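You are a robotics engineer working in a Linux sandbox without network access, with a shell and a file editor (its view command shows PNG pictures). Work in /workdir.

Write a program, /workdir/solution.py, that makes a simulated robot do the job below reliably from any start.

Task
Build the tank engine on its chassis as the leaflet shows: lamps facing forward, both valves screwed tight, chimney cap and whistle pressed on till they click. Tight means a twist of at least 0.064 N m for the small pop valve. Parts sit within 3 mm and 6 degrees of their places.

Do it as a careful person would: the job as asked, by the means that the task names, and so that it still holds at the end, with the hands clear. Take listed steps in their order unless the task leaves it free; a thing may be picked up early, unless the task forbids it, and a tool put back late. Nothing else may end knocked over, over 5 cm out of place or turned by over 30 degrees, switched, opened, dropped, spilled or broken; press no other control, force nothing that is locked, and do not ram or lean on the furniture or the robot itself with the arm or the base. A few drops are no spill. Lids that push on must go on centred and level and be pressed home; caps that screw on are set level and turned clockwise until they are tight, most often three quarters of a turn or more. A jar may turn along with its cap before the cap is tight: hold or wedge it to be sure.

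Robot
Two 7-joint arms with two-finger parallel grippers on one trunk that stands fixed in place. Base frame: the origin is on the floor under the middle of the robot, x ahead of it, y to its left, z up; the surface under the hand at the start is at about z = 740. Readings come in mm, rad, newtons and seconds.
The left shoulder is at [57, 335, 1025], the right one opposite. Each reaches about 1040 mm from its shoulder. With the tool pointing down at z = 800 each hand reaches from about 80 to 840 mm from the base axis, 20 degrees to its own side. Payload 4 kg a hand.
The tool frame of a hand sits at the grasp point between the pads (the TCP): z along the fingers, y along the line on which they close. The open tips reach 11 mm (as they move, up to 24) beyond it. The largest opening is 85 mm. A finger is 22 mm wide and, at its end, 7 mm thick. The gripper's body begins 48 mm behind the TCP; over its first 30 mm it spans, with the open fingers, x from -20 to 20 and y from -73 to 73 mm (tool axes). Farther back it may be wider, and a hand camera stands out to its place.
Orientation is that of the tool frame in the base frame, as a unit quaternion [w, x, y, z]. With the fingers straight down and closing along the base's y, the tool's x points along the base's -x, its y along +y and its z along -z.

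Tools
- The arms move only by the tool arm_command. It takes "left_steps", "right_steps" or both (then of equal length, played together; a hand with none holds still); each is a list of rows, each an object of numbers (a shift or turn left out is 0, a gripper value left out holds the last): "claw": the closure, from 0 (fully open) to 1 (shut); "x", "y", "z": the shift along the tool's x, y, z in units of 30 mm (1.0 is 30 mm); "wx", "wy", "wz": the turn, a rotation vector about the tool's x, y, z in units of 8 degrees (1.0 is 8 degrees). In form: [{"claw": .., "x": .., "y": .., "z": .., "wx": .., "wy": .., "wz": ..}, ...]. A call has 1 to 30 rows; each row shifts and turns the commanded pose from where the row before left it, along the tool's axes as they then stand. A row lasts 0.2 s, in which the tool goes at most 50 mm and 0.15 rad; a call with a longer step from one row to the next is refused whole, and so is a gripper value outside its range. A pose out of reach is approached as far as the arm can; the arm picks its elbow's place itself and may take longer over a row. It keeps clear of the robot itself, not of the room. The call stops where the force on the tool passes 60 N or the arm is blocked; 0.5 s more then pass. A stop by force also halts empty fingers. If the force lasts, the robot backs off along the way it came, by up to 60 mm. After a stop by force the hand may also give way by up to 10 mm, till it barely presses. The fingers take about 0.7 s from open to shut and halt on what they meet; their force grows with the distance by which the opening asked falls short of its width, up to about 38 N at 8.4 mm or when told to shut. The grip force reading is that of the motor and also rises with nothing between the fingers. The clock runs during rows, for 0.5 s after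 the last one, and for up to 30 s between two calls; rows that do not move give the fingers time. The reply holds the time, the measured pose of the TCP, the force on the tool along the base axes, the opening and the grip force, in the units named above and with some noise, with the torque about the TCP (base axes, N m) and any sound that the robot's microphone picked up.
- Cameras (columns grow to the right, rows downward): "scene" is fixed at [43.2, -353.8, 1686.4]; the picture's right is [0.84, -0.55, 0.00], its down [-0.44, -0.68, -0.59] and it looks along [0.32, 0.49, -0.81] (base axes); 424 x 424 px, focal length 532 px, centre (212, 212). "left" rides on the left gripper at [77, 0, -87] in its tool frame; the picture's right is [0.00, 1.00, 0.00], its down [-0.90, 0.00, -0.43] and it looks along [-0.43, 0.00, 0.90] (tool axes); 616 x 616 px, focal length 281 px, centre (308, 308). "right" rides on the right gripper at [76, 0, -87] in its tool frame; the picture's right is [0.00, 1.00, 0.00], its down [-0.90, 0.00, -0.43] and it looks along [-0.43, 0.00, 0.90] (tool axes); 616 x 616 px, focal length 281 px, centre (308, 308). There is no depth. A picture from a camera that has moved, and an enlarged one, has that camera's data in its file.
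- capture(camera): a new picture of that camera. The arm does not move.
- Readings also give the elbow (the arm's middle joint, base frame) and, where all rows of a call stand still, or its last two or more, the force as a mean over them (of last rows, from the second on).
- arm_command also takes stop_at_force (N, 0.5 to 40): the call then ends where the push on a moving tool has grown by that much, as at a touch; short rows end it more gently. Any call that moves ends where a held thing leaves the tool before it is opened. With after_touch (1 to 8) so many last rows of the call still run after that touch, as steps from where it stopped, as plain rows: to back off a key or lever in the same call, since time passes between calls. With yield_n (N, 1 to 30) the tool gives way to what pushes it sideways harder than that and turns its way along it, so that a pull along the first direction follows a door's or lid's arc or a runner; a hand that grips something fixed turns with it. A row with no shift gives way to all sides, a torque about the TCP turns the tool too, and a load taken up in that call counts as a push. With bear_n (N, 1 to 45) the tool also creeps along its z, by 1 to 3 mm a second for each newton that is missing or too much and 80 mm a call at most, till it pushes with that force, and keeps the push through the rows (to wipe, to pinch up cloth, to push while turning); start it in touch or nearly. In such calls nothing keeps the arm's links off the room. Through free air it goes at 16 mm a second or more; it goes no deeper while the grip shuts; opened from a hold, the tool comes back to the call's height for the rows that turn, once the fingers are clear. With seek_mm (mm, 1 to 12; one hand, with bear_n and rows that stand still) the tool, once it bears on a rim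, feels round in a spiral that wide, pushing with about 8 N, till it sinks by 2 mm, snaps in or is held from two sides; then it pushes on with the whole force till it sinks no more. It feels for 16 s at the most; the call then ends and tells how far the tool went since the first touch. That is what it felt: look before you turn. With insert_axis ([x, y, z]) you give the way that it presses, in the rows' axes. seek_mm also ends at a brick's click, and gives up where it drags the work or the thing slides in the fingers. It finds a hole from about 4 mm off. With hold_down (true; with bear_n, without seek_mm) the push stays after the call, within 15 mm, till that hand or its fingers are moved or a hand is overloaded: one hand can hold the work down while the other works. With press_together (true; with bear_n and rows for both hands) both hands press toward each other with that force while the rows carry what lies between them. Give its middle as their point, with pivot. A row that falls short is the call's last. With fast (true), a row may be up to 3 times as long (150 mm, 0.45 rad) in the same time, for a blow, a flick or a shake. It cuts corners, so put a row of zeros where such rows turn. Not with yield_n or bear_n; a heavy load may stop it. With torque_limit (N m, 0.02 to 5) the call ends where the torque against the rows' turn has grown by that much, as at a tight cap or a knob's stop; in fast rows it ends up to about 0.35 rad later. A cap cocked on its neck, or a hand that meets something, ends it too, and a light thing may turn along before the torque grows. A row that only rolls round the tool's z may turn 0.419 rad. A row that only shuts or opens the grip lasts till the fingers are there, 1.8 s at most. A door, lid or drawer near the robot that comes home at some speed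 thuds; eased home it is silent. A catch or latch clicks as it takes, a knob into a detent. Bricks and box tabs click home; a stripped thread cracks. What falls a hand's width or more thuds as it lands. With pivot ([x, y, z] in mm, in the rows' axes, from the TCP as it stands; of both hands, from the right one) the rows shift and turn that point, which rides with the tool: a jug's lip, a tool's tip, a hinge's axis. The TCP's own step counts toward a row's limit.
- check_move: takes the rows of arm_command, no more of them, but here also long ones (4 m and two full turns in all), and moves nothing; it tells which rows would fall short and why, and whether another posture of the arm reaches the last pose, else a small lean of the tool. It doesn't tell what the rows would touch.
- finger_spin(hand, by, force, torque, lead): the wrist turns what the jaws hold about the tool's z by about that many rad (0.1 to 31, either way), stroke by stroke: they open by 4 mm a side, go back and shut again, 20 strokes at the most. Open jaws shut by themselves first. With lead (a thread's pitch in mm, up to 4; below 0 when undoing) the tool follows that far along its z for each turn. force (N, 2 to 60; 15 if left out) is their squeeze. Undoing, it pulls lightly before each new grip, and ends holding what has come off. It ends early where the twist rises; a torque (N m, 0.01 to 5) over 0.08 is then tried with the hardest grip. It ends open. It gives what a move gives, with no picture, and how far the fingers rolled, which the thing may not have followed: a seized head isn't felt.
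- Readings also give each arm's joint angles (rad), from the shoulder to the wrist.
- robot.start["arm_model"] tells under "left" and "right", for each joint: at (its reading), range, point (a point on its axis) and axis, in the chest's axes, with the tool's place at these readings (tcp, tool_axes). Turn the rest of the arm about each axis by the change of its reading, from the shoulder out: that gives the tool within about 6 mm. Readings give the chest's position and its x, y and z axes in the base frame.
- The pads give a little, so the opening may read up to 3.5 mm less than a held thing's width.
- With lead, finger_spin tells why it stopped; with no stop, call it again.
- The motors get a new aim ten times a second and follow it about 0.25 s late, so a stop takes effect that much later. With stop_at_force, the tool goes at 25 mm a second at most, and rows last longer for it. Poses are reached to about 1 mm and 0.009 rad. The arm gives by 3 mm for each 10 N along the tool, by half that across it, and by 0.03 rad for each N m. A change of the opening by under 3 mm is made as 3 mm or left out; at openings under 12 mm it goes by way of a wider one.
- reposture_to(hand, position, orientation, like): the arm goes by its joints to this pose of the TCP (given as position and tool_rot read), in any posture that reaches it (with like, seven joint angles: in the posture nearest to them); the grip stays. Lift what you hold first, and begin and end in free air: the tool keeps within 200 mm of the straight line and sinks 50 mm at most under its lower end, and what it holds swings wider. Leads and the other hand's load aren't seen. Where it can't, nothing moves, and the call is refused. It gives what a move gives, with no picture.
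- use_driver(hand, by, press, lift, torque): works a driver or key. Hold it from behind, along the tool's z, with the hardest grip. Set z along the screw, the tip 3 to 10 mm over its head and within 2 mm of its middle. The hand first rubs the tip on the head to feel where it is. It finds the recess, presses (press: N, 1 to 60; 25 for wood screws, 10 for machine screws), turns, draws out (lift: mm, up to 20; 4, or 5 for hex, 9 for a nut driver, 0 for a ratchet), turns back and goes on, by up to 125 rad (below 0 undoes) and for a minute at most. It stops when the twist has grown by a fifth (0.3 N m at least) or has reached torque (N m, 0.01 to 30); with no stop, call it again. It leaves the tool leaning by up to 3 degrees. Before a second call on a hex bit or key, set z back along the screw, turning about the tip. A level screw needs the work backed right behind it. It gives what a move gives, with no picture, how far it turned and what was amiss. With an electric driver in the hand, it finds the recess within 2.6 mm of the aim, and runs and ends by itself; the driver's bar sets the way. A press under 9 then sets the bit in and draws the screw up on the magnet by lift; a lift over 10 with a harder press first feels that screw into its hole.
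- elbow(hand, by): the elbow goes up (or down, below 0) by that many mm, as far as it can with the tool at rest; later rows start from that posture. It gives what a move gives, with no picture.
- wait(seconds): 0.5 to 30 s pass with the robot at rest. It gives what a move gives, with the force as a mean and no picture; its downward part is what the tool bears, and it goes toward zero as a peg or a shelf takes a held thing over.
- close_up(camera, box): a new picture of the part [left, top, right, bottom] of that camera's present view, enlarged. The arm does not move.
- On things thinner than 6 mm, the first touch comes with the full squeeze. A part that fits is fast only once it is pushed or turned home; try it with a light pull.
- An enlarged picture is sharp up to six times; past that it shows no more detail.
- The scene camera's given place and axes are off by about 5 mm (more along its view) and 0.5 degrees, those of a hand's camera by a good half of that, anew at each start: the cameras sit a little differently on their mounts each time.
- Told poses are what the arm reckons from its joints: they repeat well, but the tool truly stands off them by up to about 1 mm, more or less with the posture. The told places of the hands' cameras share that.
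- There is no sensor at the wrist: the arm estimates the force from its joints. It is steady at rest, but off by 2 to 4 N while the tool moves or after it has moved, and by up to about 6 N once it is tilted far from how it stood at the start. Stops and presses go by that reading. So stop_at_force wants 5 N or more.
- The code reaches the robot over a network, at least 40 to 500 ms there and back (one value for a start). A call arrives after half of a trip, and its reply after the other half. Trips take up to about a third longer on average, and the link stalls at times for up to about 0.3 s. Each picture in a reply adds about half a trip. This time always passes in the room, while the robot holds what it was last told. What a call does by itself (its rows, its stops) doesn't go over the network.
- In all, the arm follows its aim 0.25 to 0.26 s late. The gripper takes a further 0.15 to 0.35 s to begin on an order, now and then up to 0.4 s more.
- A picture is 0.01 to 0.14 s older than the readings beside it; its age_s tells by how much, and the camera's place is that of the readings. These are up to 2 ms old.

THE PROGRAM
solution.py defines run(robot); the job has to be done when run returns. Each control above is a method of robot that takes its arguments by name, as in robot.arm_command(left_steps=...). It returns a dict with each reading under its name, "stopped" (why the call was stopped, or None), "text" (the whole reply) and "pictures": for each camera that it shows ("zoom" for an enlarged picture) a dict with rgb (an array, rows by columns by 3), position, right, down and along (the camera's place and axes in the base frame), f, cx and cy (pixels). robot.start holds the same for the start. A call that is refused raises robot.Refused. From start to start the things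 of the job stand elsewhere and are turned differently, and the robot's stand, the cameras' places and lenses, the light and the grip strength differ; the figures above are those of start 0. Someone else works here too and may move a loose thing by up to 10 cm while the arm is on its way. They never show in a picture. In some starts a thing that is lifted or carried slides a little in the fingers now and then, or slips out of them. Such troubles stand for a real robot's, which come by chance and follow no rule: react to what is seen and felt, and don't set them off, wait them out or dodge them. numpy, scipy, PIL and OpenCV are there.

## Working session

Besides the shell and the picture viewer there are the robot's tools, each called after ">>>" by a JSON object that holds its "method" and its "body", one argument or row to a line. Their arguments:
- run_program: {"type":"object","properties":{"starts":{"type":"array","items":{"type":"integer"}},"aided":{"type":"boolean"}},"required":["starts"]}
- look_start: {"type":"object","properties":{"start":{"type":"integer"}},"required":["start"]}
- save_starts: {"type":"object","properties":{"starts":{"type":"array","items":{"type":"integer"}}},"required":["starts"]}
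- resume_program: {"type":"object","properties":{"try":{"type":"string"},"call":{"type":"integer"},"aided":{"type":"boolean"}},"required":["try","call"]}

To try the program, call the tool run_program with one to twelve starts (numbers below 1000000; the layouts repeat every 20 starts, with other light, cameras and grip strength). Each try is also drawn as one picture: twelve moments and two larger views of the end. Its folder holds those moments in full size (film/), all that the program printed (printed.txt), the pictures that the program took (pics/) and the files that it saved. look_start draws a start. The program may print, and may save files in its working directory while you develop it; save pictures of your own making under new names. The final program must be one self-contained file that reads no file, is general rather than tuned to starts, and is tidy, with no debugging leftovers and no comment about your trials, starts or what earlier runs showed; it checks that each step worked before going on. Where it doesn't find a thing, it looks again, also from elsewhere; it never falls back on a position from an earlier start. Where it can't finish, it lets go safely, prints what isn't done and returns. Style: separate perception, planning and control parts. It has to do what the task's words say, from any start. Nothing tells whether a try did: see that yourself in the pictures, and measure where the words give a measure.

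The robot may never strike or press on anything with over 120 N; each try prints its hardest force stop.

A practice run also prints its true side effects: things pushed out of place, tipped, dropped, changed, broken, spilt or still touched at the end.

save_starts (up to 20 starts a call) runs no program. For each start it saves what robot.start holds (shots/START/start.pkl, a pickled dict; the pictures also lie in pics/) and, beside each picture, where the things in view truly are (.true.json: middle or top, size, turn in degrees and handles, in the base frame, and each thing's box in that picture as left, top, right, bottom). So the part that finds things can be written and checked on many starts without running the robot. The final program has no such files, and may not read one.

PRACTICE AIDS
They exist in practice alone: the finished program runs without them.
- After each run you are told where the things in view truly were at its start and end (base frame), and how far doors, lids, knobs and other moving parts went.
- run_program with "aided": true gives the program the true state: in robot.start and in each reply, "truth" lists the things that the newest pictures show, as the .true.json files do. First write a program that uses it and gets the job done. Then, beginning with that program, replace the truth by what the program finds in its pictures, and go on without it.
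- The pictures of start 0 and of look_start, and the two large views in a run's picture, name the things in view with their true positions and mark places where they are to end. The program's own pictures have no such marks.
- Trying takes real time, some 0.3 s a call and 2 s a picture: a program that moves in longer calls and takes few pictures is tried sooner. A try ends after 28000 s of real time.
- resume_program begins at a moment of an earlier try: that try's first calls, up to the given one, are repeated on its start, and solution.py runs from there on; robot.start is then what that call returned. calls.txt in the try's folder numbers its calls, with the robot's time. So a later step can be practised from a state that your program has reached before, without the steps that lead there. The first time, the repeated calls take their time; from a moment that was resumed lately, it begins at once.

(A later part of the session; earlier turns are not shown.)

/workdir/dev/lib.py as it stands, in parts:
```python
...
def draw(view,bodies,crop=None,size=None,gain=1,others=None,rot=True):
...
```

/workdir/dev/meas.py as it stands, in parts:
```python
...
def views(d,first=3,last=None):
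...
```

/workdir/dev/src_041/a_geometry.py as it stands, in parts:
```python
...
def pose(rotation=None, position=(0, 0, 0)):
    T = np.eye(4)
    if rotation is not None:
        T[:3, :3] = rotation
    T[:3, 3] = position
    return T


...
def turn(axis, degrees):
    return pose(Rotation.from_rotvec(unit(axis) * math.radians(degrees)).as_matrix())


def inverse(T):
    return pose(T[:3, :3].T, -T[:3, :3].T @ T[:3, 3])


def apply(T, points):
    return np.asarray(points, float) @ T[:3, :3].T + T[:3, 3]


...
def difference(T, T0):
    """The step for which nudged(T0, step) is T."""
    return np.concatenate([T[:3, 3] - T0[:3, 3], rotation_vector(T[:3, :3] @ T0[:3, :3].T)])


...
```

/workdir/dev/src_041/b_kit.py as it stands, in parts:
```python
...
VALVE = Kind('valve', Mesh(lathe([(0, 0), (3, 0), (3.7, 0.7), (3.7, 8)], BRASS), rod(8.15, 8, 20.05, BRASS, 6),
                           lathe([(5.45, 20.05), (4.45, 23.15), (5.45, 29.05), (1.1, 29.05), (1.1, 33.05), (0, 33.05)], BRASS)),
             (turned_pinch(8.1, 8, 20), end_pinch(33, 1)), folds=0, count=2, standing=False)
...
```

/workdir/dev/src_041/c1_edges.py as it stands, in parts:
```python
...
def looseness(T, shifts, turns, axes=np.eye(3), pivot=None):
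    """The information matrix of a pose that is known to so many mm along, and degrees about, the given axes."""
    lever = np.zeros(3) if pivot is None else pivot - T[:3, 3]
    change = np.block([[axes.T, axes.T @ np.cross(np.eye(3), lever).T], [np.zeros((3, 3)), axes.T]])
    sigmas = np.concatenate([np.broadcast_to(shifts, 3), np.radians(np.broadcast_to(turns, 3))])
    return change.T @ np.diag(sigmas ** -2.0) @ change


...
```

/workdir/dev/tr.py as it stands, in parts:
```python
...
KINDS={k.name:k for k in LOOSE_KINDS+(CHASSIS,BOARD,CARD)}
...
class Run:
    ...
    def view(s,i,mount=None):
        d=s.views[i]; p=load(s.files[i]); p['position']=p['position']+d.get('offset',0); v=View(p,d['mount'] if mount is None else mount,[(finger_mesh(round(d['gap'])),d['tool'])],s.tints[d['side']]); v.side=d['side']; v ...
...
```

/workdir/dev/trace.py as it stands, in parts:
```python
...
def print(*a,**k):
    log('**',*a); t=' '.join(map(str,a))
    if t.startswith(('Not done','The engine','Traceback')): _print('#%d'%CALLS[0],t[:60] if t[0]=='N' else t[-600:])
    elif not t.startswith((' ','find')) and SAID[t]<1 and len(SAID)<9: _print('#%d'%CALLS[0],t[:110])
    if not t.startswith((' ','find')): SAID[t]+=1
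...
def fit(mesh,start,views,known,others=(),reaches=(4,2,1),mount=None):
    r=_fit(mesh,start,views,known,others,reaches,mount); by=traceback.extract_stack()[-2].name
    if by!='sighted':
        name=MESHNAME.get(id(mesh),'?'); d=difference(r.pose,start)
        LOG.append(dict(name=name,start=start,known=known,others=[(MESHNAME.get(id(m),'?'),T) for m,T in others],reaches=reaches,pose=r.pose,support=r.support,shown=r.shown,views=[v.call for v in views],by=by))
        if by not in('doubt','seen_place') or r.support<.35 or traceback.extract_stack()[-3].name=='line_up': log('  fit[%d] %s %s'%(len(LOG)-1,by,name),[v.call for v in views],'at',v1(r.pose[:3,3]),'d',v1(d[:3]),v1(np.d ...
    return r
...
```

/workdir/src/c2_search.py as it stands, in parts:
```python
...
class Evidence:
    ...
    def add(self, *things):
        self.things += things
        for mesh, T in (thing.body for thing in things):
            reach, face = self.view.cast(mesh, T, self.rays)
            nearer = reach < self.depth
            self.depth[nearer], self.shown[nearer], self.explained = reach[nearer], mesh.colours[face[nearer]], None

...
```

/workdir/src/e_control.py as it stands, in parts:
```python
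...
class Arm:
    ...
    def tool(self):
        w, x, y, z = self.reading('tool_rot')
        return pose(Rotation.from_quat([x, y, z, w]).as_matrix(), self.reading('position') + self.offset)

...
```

```bash
cd /workdir && grep -n "VALVE_FLATS\|Pinch = \|class Pinch" src/*.py | head -20; sed -n 115,122p src/b_kit.py; cat > /tmp/t7.py <<'EOF'
exec(open('/workdir/dev/tr.py').read())
ims=[]
for name in ['041_start53','038_start70','038_start64','028_start55','028_start50','036_start32']:
    r=Run(name); seen=set()
    for k,l in enumerate(r.log):
        if l['name']=='valve' and l['by']=='fitted' and l['views'][0] not in seen:
            seen.add(l['views'][0]); v=r.view(l['views'][0]); g=r.views[l['views'][0]]['gap']
            if g>15.2: continue
            others=[(KINDS[n].mesh,T) for n,T in l['others']]; out=[]
            pads=apply(v.tool,[0,0,15])
            for a in (0,30):
                T=l['start']@turn(Z,a)
                for sh,sw,re in [((0.4, 0.4, 0.15), 2.5, (3, 2, 1)),((1,1,3),5,(6,3,2,1))]:
                    known = looseness(T, sh, 1e3, pivot=pads) + looseness(T, (1e3, 0.4, 1e3), (0.7, sw, 0.7), v.tool[:3, :3], pads)
                    f=fit(VALVE.mesh,T,[v],known,others,re); d=difference(f.pose,T)
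                    out.append('%s %s s%.2f'%(d[:3].round(1),np.degrees(d[3:]).round(0),f.support))
                    if sw==5 and len(ims)<8 and len(seen)<9: ims.append(draw(v,[(VALVE.mesh,f.pose)],crop=1.6,size=300,others=others))
            print(name,l['views'],g,*out,sep=' | ')
while len(ims)<8: ims.append(ims[0]*0)
cv2.imwrite('/workdir/view/a.png',np.vstack([np.hstack(ims[:4]),np.hstack(ims[4:8])])[...,::-1])
EOF
python /tmp/t7.py
```

```text
src/b_kit.py:13:Pinch = namedtuple('Pinch', 'axis width middle half penalty', defaults=[0.0])
src/b_kit.py:173:VALVE_FLATS = 14.1
src/c2_search.py:249:        return T[2, 3] - VALVE_FLATS / 2
src/f_job.py:400:        arm, floor = self.over(thing, 55, opening(VALVE_FLATS, 5)), self.scene.place_of(thing.seat)[2, 3]
src/f_job.py:402:        height = floor + 13.5 + finger_tip(VALVE_FLATS)
src/f_job.py:417:        arm.set_gap(VALVE_FLATS - SQUEEZE)
src/f_job.py:425:        arm.set_gap(opening(VALVE_FLATS, 5))
VALVE = Kind('valve', Mesh(lathe([(0, 0), (3, 0), (3.7, 0.7), (3.7, 8)], BRASS), rod(8.15, 8, 20.05, BRASS, 6),
                           lathe([(5.45, 20.05), (4.45, 23.15), (5.45, 29.05), (1.1, 29.05), (1.1, 33.05), (0, 33.05)], BRASS)),
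             (turned_pinch(8.1, 8, 20), end_pinch(33, 1)), folds=0, count=2, standing=False)
LID = Kind('filler lid', Mesh(lathe([(0, 8), (6.5, 8), (6.5, 0), (8.95, 0), (8.95, 10), (7, 11.2), (3.5, 11.8), (0, 12)], BRASS)),
           (turned_pinch(9, 0, 10), end_pinch(12, 6)), folds=0, count=2)
DOME = Kind('dome cover', Mesh(lathe([(0, 19), (10.5, 19), (10.5, 0), (17.05, 0), (17.05, 0.8), (14.45, 5.5), (14.45, 19.8),
                                      (13.7, 23.6), (11.7, 27), (8.5, 29.8), (4.5, 31.5), (0, 32.1)], BRASS)),
            (turned_pinch(14.5, 5, 20),), folds=0)
041_start53 | [42] | 14.0 | [-1.4  2.6  0.7] [ 5.  3. -0.] s0.35 | [-0.2  1.5  2.9] [ 1.  1. -0.] s0.53 | [-1.3  2.5  0.6] [ 5.  3. -0.] s0.32 | [-0.1  2.1  2.5] [1. 0. 0.] s0.66
041_start53 | [43] | 14.0 | [ 0.2  0.1 -0. ] [-0.  0. -0.] s0.53 | [ 0.   0.4 -0.6] [-0. -0. -0.] s0.55 | [0.3 0.5 0. ] [ 1. -0.  0.] s0.61 | [-0.   1.1 -1. ] [ 0. -0.  0.] s0.65
041_start53 | [70] | 14.3 | [ 1.4 -0.1  0.2] [ 1. -1. -0.] s0.33 | [ 1.  -0.5  0.3] [-0.  2. -0.] s0.54 | [1.8 0.1 0.3] [ 1. -2. -0.] s0.36 | [ 1.6  0.  -0.2] [ 0.  2. -0.] s0.74
041_start53 | [71] | 14.3 | [-0.1 -0.1 -0.1] [-0.  0.  0.] s0.57 | [ 0.4  0.1 -0.8] [-0.  1.  0.] s0.59 | [ 0.1  0.5 -0. ] [ 1. -0.  0.] s0.73 | [ 0.8  0.7 -1.1] [ 1.  0. -0.] s0.82
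038_start70 | [73] | 14.0 | [-0.4 -0.2  0.2] [-0.  1.  0.] s0.24 | [-0.2 -0.6  2.1] [ 1. -3.  0.] s0.54 | [-0.1 -0.1  0.1] [0. 1. 0.] s0.26 | [-0.5 -1.4  1.6] [-0. -3.  0.] s0.70
038_start70 | [74] | 14.0 | [-0.2  0.1  0. ] [-1. -0. -0.] s0.54 | [-0.4  0.1 -0.2] [-1. -0. -0.] s0.54 | [-0.2 -0.4  0.1] [-1. -0. -0.] s0.74 | [-0.4 -0.5 -0.4] [-1. -0. -0.] s0.75
038_start64 | [41] | 14.3 | [1.9 0.1 0.8] [ 0. -4.  0.] s0.34 | [1.3 0.  1. ] [ 0. -1.  0.] s0.47 | [2.  0.7 0.9] [ 1. -4. -0.] s0.39 | [1.8 0.9 0.9] [ 2. -1. -0.] s0.56
028_start55 | [65] | 14.0 | [-0.6  0.6 -0.2] [-0.  1.  1.] s0.42 | [-0.8  0.7 -0. ] [-0. -0.  1.] s0.56 | [-0.7  0.6 -0.2] [-0.  1.  1.] s0.52 | [-1.   0.7 -0. ] [-0. -0.  1.] s0.57
028_start50 | [58] | 14.4 | [ 0.  -0.3 -0.5] [ 1. -4.  0.] s0.53 | [-0.  -0.4  0.9] [ 0. -2.  0.] s0.58 | [-0.6 -0.2 -0.3] [ 1. -2.  0.] s0.71 | [-0.3 -0.2  0.7] [ 1. -2.  0.] s0.73
028_start50 | [59] | 14.4 | [-0.1  0.3 -0.5] [ 1. -3. -0.] s0.52 | [0.  0.3 0.5] [ 1. -2. -0.] s0.55 | [-0.4  0.1 -0.4] [ 1. -2.  0.] s0.70 | [0.2 0.2 0.9] [ 1. -2.  0.] s0.72
```

View /workdir/view/a.png

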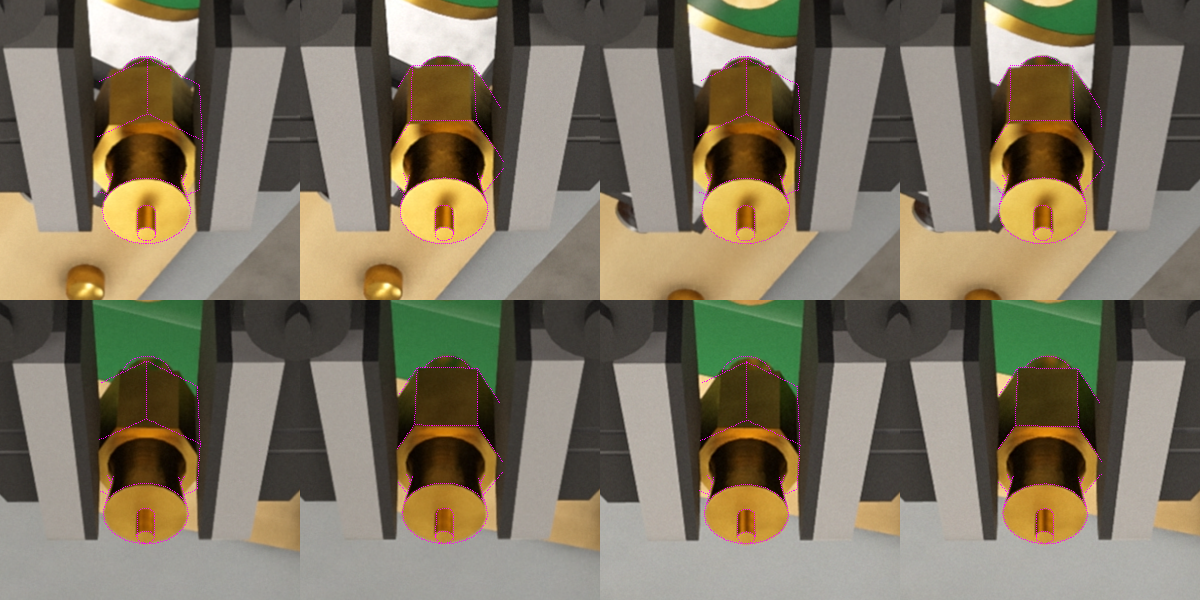

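```bash
cd /workdir && cat > /tmp/t8.py <<'EOF'
exec(open('/workdir/dev/tr.py').read())
for name in ['041_start53','038_start70','038_start64','028_start55','028_start50']:
    r=Run(name); seen=set()
    for k,l in enumerate(r.log):
        if l['name']=='valve' and l['by']=='fitted' and l['views'][0] not in seen:
            first=l['views'][0]-1 not in seen
            seen.add(l['views'][0]); v=r.view(l['views'][0]); g=r.views[l['views'][0]]['gap']
            if g>15.2 or not first: continue
            others=[(KINDS[n].mesh,T) for n,T in l['others']]; out=[]
            pads=apply(v.tool,[0,0,15]); T=l['start']@turn(Z,30)
            def fitted(T,sh,sw,re):
                known = looseness(T, sh, 1e3, pivot=pads) + looseness(T, (1e3, 0.4, 1e3), (0.7, sw, 0.7), v.tool[:3, :3], pads)
                return fit(VALVE.mesh,T,[v],known,others,re)
            for sh,sw,re in [((3,3,0.15), 2.5, (4, 3, 2, 1)),((3,3,0.5), 1.5, (5, 3, 2, 1)),((3,3,3),5,(6,3,2,1))]:
                f=fitted(T,sh,sw,re); d=difference(f.pose,T); tip=(f.pose[:3,3]-T[:3,3])
                out.append('%s %s s%.2f'%((apply(f.pose@inverse(T),pads)-pads).round(1),np.degrees(d[3:]).round(0),f.support))
            print(name,l['views'],g,'y',v.tool[:3,1].round(2),*out,sep=' | ')
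EOF
python /tmp/t8.py; grep -A14 "fit\[[0-9]*\] fitted valve \[70\]" runs/041_start53/trace.txt | tail -22 | cut -c1-150; grep "PUT front" runs/041_start53/trace.txt
```

```text
041_start53 | [42] | 14.0 | y | [0.86 0.5  0.  ] | [-0.9  3.3  0. ] [ 1. -0.  0.] s0.65 | [-0.8  3.2  0.3] [ 1. -0.  0.] s0.66 | [-0.3  2.3  1.4] [1. 0. 0.] s0.68
041_start53 | [70] | 14.3 | y | [ 0.26 -0.96 -0.  ] | [ 2.5  0.  -0.1] [ 0.  2. -0.] s0.75 | [ 2.6  0.1 -0.3] [ 0.  2. -0.] s0.77 | [ 3.6  0.3 -1.4] [ 0.  3. -0.] s0.83
038_start70 | [73] | 14.0 | y | [-0.26  0.97 -0.  ] | [ 0.5 -0.3 -0. ] [-0.  3.  0.] s0.25 | [-0.5 -0.4 -0. ] [0. 0. 0.] s0.28 | [-2.1 -1.5  1. ] [-0. -4.  0.] s0.73
038_start64 | [41] | 14.3 | y | [-0.01  1.   -0.  ] | [3.7 0.4 0. ] [ 2. -1. -0.] s0.65 | [3.5 0.4 0.1] [ 2. -1. -0.] s0.65 | [3.2 0.4 0.2] [ 2. -1. -0.] s0.64
028_start55 | [65] | 14.0 | y | [-0.01  1.    0.  ] | [-1.4  0.7  0. ] [-0. -1.  1.] s0.59 | [-1.7  0.7  0.2] [-0. -0.  1.] s0.60 | [-2.2  0.7  0.3] [-0. -1.  1.] s0.60
028_start50 | [58] | 14.4 | y | [-0.27  0.96 -0.  ] | [-1.4 -0.5  0. ] [ 1. -2.  1.] s0.73 | [-1.3 -0.4  0.2] [ 1. -2.  0.] s0.72 | [-1.1 -0.4  0.6] [ 1. -2.  1.] s0.75
  fit[190] fitted valve [70] at [466.7 153.1 938.7] d [1.4 -0.1 0.2] [0.7 -1.4 -0.3] sup 0.33 n458 
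  fit[191] fitted valve [70] at [466.4 152.7 938.7] d [1.0 -0.5 0.3] [-0.4 2.2 -0.3] sup 0.54 n464 
  fit[192] fitted valve [70] at [459.5 150.8 939.0] d [-0.6 -0.9 1.5] [-0.9 3.4 -0.3] sup 0.30 n502 
  fit[193] fitted valve [70] at [466.7 152.8 938.6] d [-3.5 -1.7 -2.0] [-3.9 15.4 -0.4] sup 0.55 n458 
  fit[194] fitted valve [70] at [463.0 151.9 930.2] d [-2.4 -1.2 -2.2] [-1.4 4.4 -0.2] sup 0.32 n458 
  fit[195] fitted valve [70] at [459.9 151.1 930.1] d [-0.3 -0.6 -1.5] [-0.3 0.4 -0.2] sup 0.32 n470 
  fit[196] fitted valve [70] at [472.9 154.8 934.2] d [2.8 0.3 -0.4] [1.4 -5.2 -0.2] sup 0.32 n381 
  fit[197] seen_place boiler [70] at [467.3 130.9 822.0] d [1.9 -0.1 0.0] [0.0 -0.0 -0.0] sup 0.70 n65 
   #324 arm_ r n2  t616 [446.5 149.0 957.8] F [2 -5 3] q g 14.3 15.9  
  fit[198] fitted valve [71] at [467.8 153.0 933.5] d [-0.1 -0.1 -0.1] [-0.3 0.3 0.1] sup 0.57 n447 
  fit[199] seen_place boiler [71] at [467.4 131.2 822.0] d [2.0 0.3 0.0] [0.0 -0.0 -0.0] sup 0.63 n64 
   #326 arm_ r n1  t618 [446.5 148.8 957.7] F [2 -4 2] q g 14.3 16.4  
   #327 arm_ r n4 stop=8.0 t619 [446.9 148.7 944.6] F [1 -5 1] q g 14.3 16.9  
   #328 arm_ r n2 stop=8.0 t620 [445.2 149.6 938.3] F [3 -4 2] q g 14.0 16.1  
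   #329 arm_ r n2 stop=8.0 t621 [446.2 149.6 932.9] F [1 -6 5] q g 14.0 16.2  
   #330 arm_ r n9 stop=8.0 t623 [446.3 149.7 932.8] F [2 -5 3] q g 14.0 15.8 row 5: TOUCH 
   #331 arm_ r n10 stop=14.0 t625 [445.4 149.9 929.3] F [2 -4 2] q g 14.0 16.5 row 8: TOUCH 
   #332 arm_ r n9 stop=14.0 t628 [445.4 149.6 929.3] F [1 -4 3] q g 14.0 16.5 row 8: TOUCH 
**   PUT front valve [-0.6  0.2  9.2]
   #333 arm_ r n2  t629 [446.1 149.9 940.6] F [1 -4 1] q g 14.0 16.3  
   #334 arm_ r n1  t630 [445.3 148.6 940.6] F [1 -4 1] q g 14.0 16.2  
**   PUT front valve [-0.6  0.2  9.2]
**   PUT front valve [-1.3 -0.8  5.5]
```

```bash
cd /workdir && wc -l src/*.py && awk 'length>136 {print FILENAME": "FNR}' src/*.py
```

```text
   203 src/a_geometry.py
   221 src/b_kit.py
   171 src/c1_edges.py
   456 src/c2_search.py
   653 src/d_planning.py
   379 src/e_control.py
   522 src/f_job.py
  2605 total
```

```bash
cd /workdir && sed -n 1,420p src/f_job.py
```

```text
# ======================================================================================
# The job
# ======================================================================================

SNUG = 0.09         # the twist in N m at which spinning a valve down ends
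CLICK_FORCE = 40.0
STAGE_TRIES = 24


def corners_of(thing):
    return apply(thing.pose, thing.kind.mesh.corners)


class Scout:
    """Takes the cameras round and keeps the scene up to date."""

    def __init__(self, rig):
        self.rig, self.scene = rig, rig.scene
        self.rounds = 0
        self.followed = Counter()       # how many leads to each kind have been looked at closely
        self.unsure = []        # spots that need a new look

    def view(self, spot, half, distance=300.0, slant=0.0, headings=range(0, 360, 30)):
        """A view of what is within `half` of the spot, from the easiest heading, as a list of one, or of none if no arm gets there."""
        tools = np.array([viewpoint(spot, heading, slant, distance) for heading in headings])
        tools[:, 2, 3] += self.scene.heights(margin=2).lift_for(hand_points(FULL_GAP), tools, 20)
        arm = self.rig.take_up(tools, FULL_GAP)
        return [arm.look(half and spot + rectangle(half, half, 0, half), 0)] if arm else []

    def circle(self, spot, half, distance):
        """Views of a spot from three sides, other ones each time."""
        self.rounds += 1
        return [view for k in range(3) for view in
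                self.view(spot, half, distance, -22, 43 * self.rounds + 120 * k + np.array([0, -20, 20, -40, 40]))]

    def close_views(self, thing):
        return self.circle(thing.middle, thing.kind.mesh.radius + 35, 185 + 1.3 * thing.kind.mesh.radius)

    def sweep(self, zone, slant):
        """Views that cover a zone (x0, y0, x1, y1) and overlap by half."""
        xs, ys = (np.linspace(low + 100, high - 100, math.ceil((high - low - 200) / step) + 1)
                  for low, high, step in zip(zone[:2], zone[2:], (195, 135)))
        return [view for k, y in enumerate(ys) for x in xs[::(-1) ** k]
                for view in self.view(np.array([x, y, BOARD_TOP]), 140, slant=slant)]

    def overview(self, spots):
        """Wide views from high over these spots."""
        headings = (60, 90, 120, 240, 270, 300)
        return [view for spot in spots for view in self.view(np.array([*spot, TABLE_TOP]), None, 430, headings=headings)]

    def find_bench(self):
        """Finds the board and the chassis on it, calibrates the cameras on that, and finds the leaflet."""
        scene, views = self.scene, []
        scene.things, scene.board, scene.chassis = [], None, None
        for spots in ([(450, 450), (450, 200), (450, -50)], [(350, -300), (560, 50), (560, 350), (350, 600)]):
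            views += self.overview(spots)
            scene.board = Thing(BOARD, find_sheet(BOARD, views, (), (480, 120), (200, 330)).pose)
            centre = scene.board.pose[:2, 3]
            find_things(scene, views, [CHASSIS], np.concatenate([centre - (100, 220), centre + (100, 220)]), bar=0.65)
            if scene.things:
                break
            scene.board = None
        else:
            raise Setback('the chassis was not found')
        scene.chassis = scene.things[0]
        self.find_leaflet(views)
        for k, arm in enumerate(sorted(self.rig.arms.values(), key=lambda arm: arm.parked)):
            self.calibrate(arm, k == 0)
            for view in views:
                if view.tints is arm.camera.tints:
                    view.set_mount(arm.mount)
        scene.board.pose = fit_sheet(BOARD, scene.board.pose, views, scene.bodies()).pose
        for ahead, aside in [(0, ()), (50, (-150, 150)), (100, (300, 0, -300))]:
            views += self.overview(centre + (ahead, y) for y in aside)
            if self.find_leaflet(views):
                break

    def find_leaflet(self, views):
        """Looks for the leaflet behind the board, where the hands have to keep clear of it, and tells whether it is there."""
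        scene = self.scene
        found = find_sheet(CARD, views, [scene.chassis.body], scene.board.pose[:2, 3] + (240, 0), (77, 220))
        if found.support > 0.3:
            scene.things = [scene.chassis, Thing(CARD, found.pose)]
        return found.support > 0.3

    def calibrate(self, arm, first):
        """Finds how the camera sits on the hand from four views of the chassis. The second arm adopts the first one's frame."""
        chassis, views, front = self.scene.chassis, [], (110, 0, FOOTPLATE)
        spot = apply(chassis.pose, front)
        tools = np.array([tool_pose(spot + Z * 75, yaw) for yaw in range(0, 360, 10)])
        rolls = arm_shape(arm.side, tools)[2]
        self.rig.claim(arm)
        for k, roll in enumerate(np.copysign(1, arm.roll) * np.array([135, 45, -45, -135])):
            with contextlib.suppress(OutOfReach):
                self.rig.travel(arm, raised(tools[np.argmin(abs(rolls - roll))], 70 * (k % 2)), FULL_GAP)
                views.append(arm.look(spot + rectangle(70, 70, 0, 70), 0))
        if len(views) > 1:
            level = shift(*chassis.pose[:2, 3], BOARD_TOP) @ turn(Z, yaw_of(chassis.pose))
            known = looseness(level, (6, 6, 0.4), (0.15, 0.15, 2))
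            seen = fit(CHASSIS.mesh, level, views, known, (), (9, 7, 5, 3, 2, 1.2), mount=np.eye(4)).pose
            if first:
                chassis.pose = seen
            offset = apply(chassis.pose, front) - apply(seen, front)
            arm.offset, arm.aim, arm.mount = arm.offset + offset, shift(*offset) @ arm.aim, views[0].mount

    def search(self, views, zone, tumbled):
        """Looks in the views for what is missing, and follows the leads with close views."""
        scene, followed = self.scene, []
        scene.settle()
        self.doubt(views)
        for lead in find_things(scene, views, scene.missing(), zone, tumbled):
            kind, spot = lead.thing.kind, lead.thing.middle
            before = [np.linalg.norm(other.middle - spot) for other in followed if other.kind is kind]
            if kind in scene.missing() and len(before) < 3 and min(before, default=np.inf) > 25:
                followed.append(lead.thing)
                bar = max(0.72 - 0.03 * self.followed[kind], 0.62)
                find_things(scene, self.close_views(lead.thing), [kind], square(spot, 20 + kind.mesh.radius), tumbled, bar)
                self.followed[kind] += 1

    def survey(self, needed):
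        """Sweeps the board, then again from other sides and further out, until none of the needed kinds is missing."""
        scene = self.scene
        for margin, slant in [(28, 0), (28, -20), (120, 12)]:
            half = BOARD.mesh.high[:2] + margin
            zone = np.concatenate([scene.board.pose[:2, 3] - half, scene.board.pose[:2, 3] + half])
            self.search(self.sweep(zone, slant), zone, slant != 0 or any(thing.lost for thing in scene.things))
            if not set(needed) & set(scene.missing()):
                break

    def doubt(self, views):
        """Marks as lost the things that the views should show but do not, and the parts that have left their seats.

        A part that sits right vouches for the one under it, which it may hide.
        """
        scene = self.scene
        evidence = [Evidence(view, scene.known()) for view in views]
        for thing in sorted(scene.known(scene.board), key=lambda thing: -thing.pose[2, 3]):
            inside = [item for item in evidence if item.view.within(item.view.project(thing.middle)[0], 15)]
            if thing.seat:
                if not scene.seated_on(thing):
                    self.audit(thing, inside)
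            elif inside and thing.kind is not CARD and not thing.lost:
                known = looseness(thing.pose, 1.2, 1.5, pivot=thing.middle)
                found = fit(thing.kind.mesh, thing.pose, [item.view for item in inside], known, scene.bodies(thing), (2.5, 1.5))
                if found.shown > 60 and presence(thing.kind, found, inside) < (0.8 if 35 < thing.kind.mesh.radius < 150 else 0.58):
                    scene.lose(thing)

    def recheck(self, spot):
        """Looks round a spot and finds anew whatever is no longer where it was."""
        self.search(self.circle(np.array([*spot[:2], BOARD_TOP + 20]), 160, 330), square(spot, 150), True)

    def examine(self, thing):
        """Makes out from close views which way up and round a fallen part lies."""
        scene, kind = self.scene, thing.kind
        evidence = [Evidence(view, scene.known(thing)) for view in self.close_views(thing)]
        thing.fallen = False
        if evidence:
            sighting = closest_reading(sighted(kind, thing.pose, evidence, scene), evidence, scene)
            thing.pose = sighting.thing.pose if sighting.merit > 0.55 else thing.pose

    def confirm(self, thing, views, again=False):
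        """Measures a loose thing closely, or makes sure again that it has not moved. It is lost if the views fail to show it."""
        scene, kind = self.scene, thing.kind
        if sum(len(expected_edges(view, *thing.body, scene.bodies(thing)).points) for view in views) < 60:
            return
        evidence = [Evidence(view, scene.known(thing)) for view in views]
        sighting = sighted(kind, thing.pose, evidence, scene, rough=False)
        if not again or sighting.merit < 0.85:
            rival = sighted(kind, thing.pose, evidence, scene)
            sighting = best_reading(rival if rival.merit > sighting.merit + 0.05 else sighting, evidence, scene, 0.06)
        rivals = nearby(thing, evidence, scene) if 0.6 <= sighting.merit < 1 else []
        if sighting.merit < 0.6 or any(rival.merit > sighting.merit + 0.25 for rival in rivals):
            scene.lose(thing)
            raise Setback(f'the {kind.name} is not where it was', thing.middle)
        T = sighting.thing.pose
        known = lying_loose(kind, T, 1.5, levelled(kind, T, scene) is not None)
        thing.pose = fit(kind.mesh, T, views, known, scene.bodies(thing), (1.5, 1)).pose

    def gauge(self, arm, view):
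        """Measures how the held thing sits in the fingers.

        One picture tells little about distance. So the thing keeps its expected height, unless it is seen to have slid or swung.
        """
        load, tool = arm.load, arm.tool
        kind, held, others, pads = load.thing.kind, tool @ load.expected, self.scene.bodies(load.thing), apply(tool, [0, 0, 15])

        def fitted(T, shifts, swings, reaches):
            known = looseness(T, shifts, 1e3, pivot=pads) + looseness(T, (1e3, 0.4, 1e3), (0.7, swings, 0.7), tool[:3, :3], pads)
            return fit(kind.mesh, T, [view], with_symmetry(kind, T, known), others, reaches)

        best = still = fitted(held, (0.4, 0.4, 0.15), 2.5, (3, 2, 1))
        shifted = np.linalg.norm(apply(still.pose @ inverse(held), pads) - pads) > 1.6
        if shifted or still.support < 0.55:
            for drop, angle in itertools.product((0, 6), (0, -14, 14)):
                found = fitted(shift(*pads - Z * drop) @ turn(tool[:3, 1], angle) @ shift(*-pads) @ held, (1, 1, 3), 5, (6, 3, 2, 1))
                margin = 0.04 if best is not still else -0.03 if shifted else 0.1
                best = found if found.support > best.support + margin and found.shown > 0.6 * still.shown else best
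        load.thing.pose, load.pose = best.pose, inverse(tool) @ best.pose
        load.expected = load.expected if best is still else load.pose

    def seen_place(self, seat, views):
        """Where the views show a seat to be, and whether its part is gone. The scene follows an engine that has slid."""
        scene, base = self.scene, self.scene.holder(seat.on)
        known = looseness(base.pose, (2, 2, 0.2), (0.1, 0.1, 0.4), pivot=scene.place_of(seat)[:3, 3])
        found = fit(base.kind.mesh, base.pose, views, with_symmetry(base.kind, base.pose, known), scene.bodies(base), (3, 2, 1))
        slid = (apply(found.pose, seat.at) - apply(base.pose, seat.at)) * [1, 1, 0]
        if found.shown > 100 and found.support > 0.45 and np.linalg.norm(slid) > 1.5:
            scene.shift(scene.chassis, shift(*slid - unit(slid)) @ scene.chassis.pose)
        return found.pose @ shift(*seat.at), found.shown > 80 and found.support < 0.22

    def line_up(self, arm, seat):
        """Measures the held part and its place in one picture; gives the tool pose at which the two meet."""
        thing, place = arm.load.thing, self.scene.place_of(seat)
        thing.pose = arm.tool @ arm.load.pose
        view = arm.look(np.concatenate([corners_of(thing), apply(place, thing.kind.mesh.corners * [1, 1, 0])]), 20)
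        self.gauge(arm, view)
        place, gone = self.seen_place(seat, [view])
        if gone:
            raise Setback(f'the {seat.on} is not as it should be', place[:3, 3])
        return nearest_match(thing.kind, thing.pose, place) @ inverse(arm.load.pose)

    def measure(self, thing, views, place):
        """Fits a part that stands on or over its place on the engine."""
        kind, fits = thing.kind, []
        for angle in (0, 30) if kind is VALVE else (0,):
            T = nearest_match(kind, thing.pose, place) @ turn(Z, angle)
            known = looseness(T, (1, 1, 3), (2, 2, 20 if kind is VALVE else 3), pivot=apply(T, kind.mesh.middle))
            fits.append(fit(kind.mesh, T, views, with_symmetry(kind, T, known), self.scene.bodies(thing), (4, 2.5, 1.5)))
        return max(fits, key=lambda found: found.support)

    def astray(self, thing, evidence):
        """Whether the pictures show enough of a part's seat to tell that it is not on it."""
        views, seat = [item.view for item in evidence], thing.seat
        place = self.seen_place(seat, views)[0]
        found = self.measure(thing, views, raised(place, 0 if thing.fast else 2))
        place = raised(place, 0 if thing.fast else np.clip(found.pose[2, 3] - place[2, 3], 0, seat.drop or 2))
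        return found.shown > 60 and (presence(thing.kind, found, evidence) < 0.6 or not is_at(thing.kind, found.pose, place, 4, 5.5))

    def audit(self, thing, evidence):
        """Makes sure that a part sits on its seat. Where the pictures speak against it, close views decide."""
        scene = self.scene
        if evidence and self.astray(thing, evidence):
            if self.astray(thing, [Evidence(view, scene.known()) for view in self.close_views(thing)]):
                print(f'The {thing.seat.name} is not on its seat.')
                scene.lose(thing)
                self.unsure.append(thing.middle)

    def verify(self, arm, thing):
        self.audit(thing, [Evidence(arm.look(corners_of(thing), 25), self.scene.known())])

    def inspect(self):
        """Looks the engine over from all sides."""
        for x in (110, -100):
            self.doubt(self.circle(apply(self.scene.chassis.pose, (x, 0, FOOTPLATE + 40)), 125, 300))


class Builder:
    """Works through the leaflet."""

    def __init__(self, robot):
        self.scene = Scene()
        self.rig = Rig(robot, self.scene)
        self.scout = Scout(self.rig)
        self.calibrated = self.surveyed = self.inspected = False

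    def approach(self, arm, thing, tool, gap):
        """Looks at a loose part from just above and lowers the fingers to a pose by it. Gives its pose, the planned way round."""
        planned, name = thing.pose, thing.kind.name
        self.rig.travel(arm, self.rig.above(arm, tool, 45, gap), gap)
        self.scout.confirm(thing, [arm.look(corners_of(thing), 20)])
        if not is_at(thing.kind, thing.pose, planned, 4, 7):
            raise Setback(f'the {name} lies otherwise than it seemed')
        seen = nearest_match(thing.kind, planned, thing.pose)
        goal = seen @ inverse(planned) @ tool
        if arm.sink(goal) and arm.tool[2, 3] > goal[2, 3] + 1.5:
            self.scene.refused.append((arm.side, goal))
            raise Setback(f'the fingers met something on their way to the {name}', thing.middle)
        return seen

    def take(self, arm, move):
        """Lowers the fingers round a loose part, makes sure that it is still there, and grips it."""
        thing, name = move.thing, move.thing.kind.name
        grip, gap = inverse(thing.pose) @ move.take.tool, opening(move.width, move.take.play)
        planned = self.approach(arm, thing, move.take.tool, gap)
        self.scout.confirm(thing, [arm.look(corners_of(thing), 20)], again=True)
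        if not is_at(thing.kind, thing.pose, planned, 3, 5):
            raise Setback(f'the {name} has moved', thing.middle)
        offset = difference(inverse(arm.tool) @ nearest_match(thing.kind, planned, thing.pose) @ grip, np.eye(4))
        arm.set_gap(move.width - SQUEEZE)
        if not -5.5 < arm.gap - move.width < 2.5:
            arm.set_gap(gap)
            self.scene.refused.append((arm.side, planned @ grip))
            raise Setback(f'the fingers did not close on the {name}', thing.middle)
        held = nudged(np.eye(4), offset * [1, 0, 1, 0, 1, 0]) @ inverse(grip)
        arm.load = Load(thing, held, held, move.width, thing.pose)

    def dislodge(self, things):
        """Pushes one of these parts, for which no grip is free, out of its tight spot. Either way it is to be looked at anew."""
        push = max(filter(None, (best_push(self.scene, thing) for thing in things)), key=lambda push: push.worth, default=None)
        if not push:
            things[0].fallen, self.scene.refused = True, []
            raise Setback(f'no grip is free for the {things[0].kind.name}', things[0].middle)
        arm, thing = self.rig.arms[push.side], push.thing
        self.rig.prepare(arm, push.start)
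        self.approach(arm, thing, push.start, 0)
        thing.pose, self.scene.refused = shift(*arm.nudge(push.way)) @ thing.pose, []
        self.scene.lose(thing)
        self.scout.unsure.append(thing.middle)
        self.rig.withdraw(arm)

    def release(self, arm, play):
        load, arm.load = arm.load, None
        arm.set_gap(opening(load.width, play))
        self.rig.withdraw(arm)

    def set_down(self, arm, target, play):
        """Lowers the held part at a free place until it touches, and lets go."""
        thing = arm.load.thing
        self.rig.reach(arm, self.rig.above(arm, target @ inverse(arm.load.pose), 15))
        thing.pose = arm.tool @ arm.load.pose
        self.scout.gauge(arm, arm.look(corners_of(thing)))
        goal = nearest_match(thing.kind, thing.pose, target) @ inverse(arm.load.pose)
        arm.sink(raised(goal, 4), 9, 7)
        thing.pose = arm.tool @ arm.load.pose
        thing.fallen |= overturned(thing.kind, arm.load.source)
        self.release(arm, play)
        if levelled(thing.kind, thing.pose, self.scene, 10) is None:
            self.scene.lose(thing)
            self.scout.unsure.append(thing.middle)

    def insert(self, arm, seat, goal, stride):
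        """Lowers the held part into its seat and tells whether it has gone in: nearly home, or well below the rim as that was felt.

        Where it meets the rim, it tries a stride nearer and farther as the camera sees it, which is where the eye errs most.
        It goes on that way as long as it gets deeper.
        """
        allowed = seat.depth - 1.7 if seat.joint == 'screw' else min(max(3.5, seat.drop + 1.2), seat.depth - 2)
        slack, plunge = 5 + (seat.depth + 2 if seat.joint == 'screw' else allowed), seat.depth - allowed + 1.3
        away, gap = unit(goal[:3, :3] @ (20 * Z - CAMERA_SPOT) * [1, 1, 0]), arm.gap
        if seat.berth:
            arm.sink(shift(*seat.berth * self.scene.chassis.pose[:3, 0]) @ raised(goal, seat.depth + 9))
        steps, shorts = [0.0], {}
        while steps:
            step = steps.pop()
            arm.sink(shift(*step * away + Z * (seat.depth + 3)) @ goal, seat.depth + 8, slack)
            short = arm.tool[2, 3] - goal[2, 3]
            if short < allowed:
                return True
            if short > seat.depth + 4 or abs(arm.gap - gap) > 1:
                break
            if not shorts:
                steps += [side * math.copysign(stride, short - seat.depth + 0.5) for side in (1, -1)]
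            elif short < min(shorts.values()) - 1.2:
                steps.append(step + math.copysign(1.2, step))
            shorts[step], allowed = short, max(allowed, short - plunge)
            steps += [earlier for earlier in shorts if shorts[earlier] < allowed][:1]
            arm.move([raised(arm.aim, seat.depth + 13 - short)])
        return False

    def put(self, arm, seat, move):
        """Lines the held part up with its seat, lowers it until it is felt to be in, and lets go."""
        rig, thing, goal = self.rig, arm.load.thing, move.leave.tool
        for stride in (1.2, 2.4, 1.6):
            for _ in range(3):
                rig.reach(arm, rig.above(arm, goal, seat.depth + HOVER))
                planned, goal = goal, self.scout.line_up(arm, seat)
                if clearance(move.target.others, raised(goal, seat.drop), move.width, opening(move.width, move.leave.play)) < -1.5:
                    raise Setback(f'the {thing.kind.name} has shifted in the fingers')
                if close(goal, planned, 5, 4):
                    break
            if self.insert(arm, seat, goal, stride):
                self.scene.put(thing, seat)
                self.release(arm, move.leave.play)
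                return self.scout.verify(arm, thing)
        thing.fallen = True
        self.scene.refused.append((arm.side, goal))
        raise Setback(f'the {seat.name} does not go into its place', goal[:3, 3])

    def over(self, thing, height, gap):
        """Brings a hand over a part on the engine, its fingers across the engine and their tips so high over the seat."""
        place = self.scene.place_of(thing.seat)
        spot, yaw = place[:3, 3] + Z * (height + finger_tip(gap)), yaw_of(self.scene.chassis.pose)
        arm = self.rig.take_up([tool_pose(spot, yaw + angle) for angle in (0, 180)], gap)
        if not arm:
            raise Setback(f'no arm gets to the {thing.seat.name}')
        return arm

    def sight(self, arm, thing):
        """The pose of a part on the engine that is under the hand."""
        found = self.scout.measure(thing, [arm.look(corners_of(thing), 15)], thing.pose)
        if found.support < 0.35:
            self.scene.lose(thing)
            raise Setback(f'the {thing.kind.name} is not on its seat', thing.middle)
        return found.pose

    def tighten(self, thing):
        """Spins a valve down onto its seat, then turns it with the hardest grip until it stays behind the hand."""
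        arm, floor = self.over(thing, 55, opening(VALVE_FLATS, 5)), self.scene.place_of(thing.seat)[2, 3]
        thing.pose = self.sight(arm, thing)
        height = floor + 13.5 + finger_tip(VALVE_FLATS)
        if arm.sink(tool_pose([*thing.pose[:2, 3], height], yaw_of(arm.aim @ DOWN))):
            raise Setback('the fingers met something on their way to the valve', thing.middle)
        for _ in range(5):
            seated = arm.spin(31, SNUG, 1.0)
            grip = tool_pose([*thing.pose[:2, 3], height], yaw_of(arm.aim @ DOWN))
            arm.move([grip @ turn(Z, angle) for angle in np.linspace(0, np.clip(arm.roll, -120, 0) - arm.roll, 4)])
            thing.pose = self.sight(arm, thing)
            if seated and thing.pose[2, 3] < floor + 2.2:
                break
        else:
            self.scene.lose(thing)
            raise Setback('the valve does not go down', thing.middle)
        yaw = yaw_of(arm.aim @ DOWN)
        arm.move([tool_pose([*thing.pose[:2, 3], height], yaw + (yaw_of(thing.pose) - yaw) % 60 - 30)])
        arm.set_gap(VALVE_FLATS - SQUEEZE)
        lags = []
        while len(lags) < 16 and not thing.fast:
            thing.pose = self.sight(arm, thing)
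```

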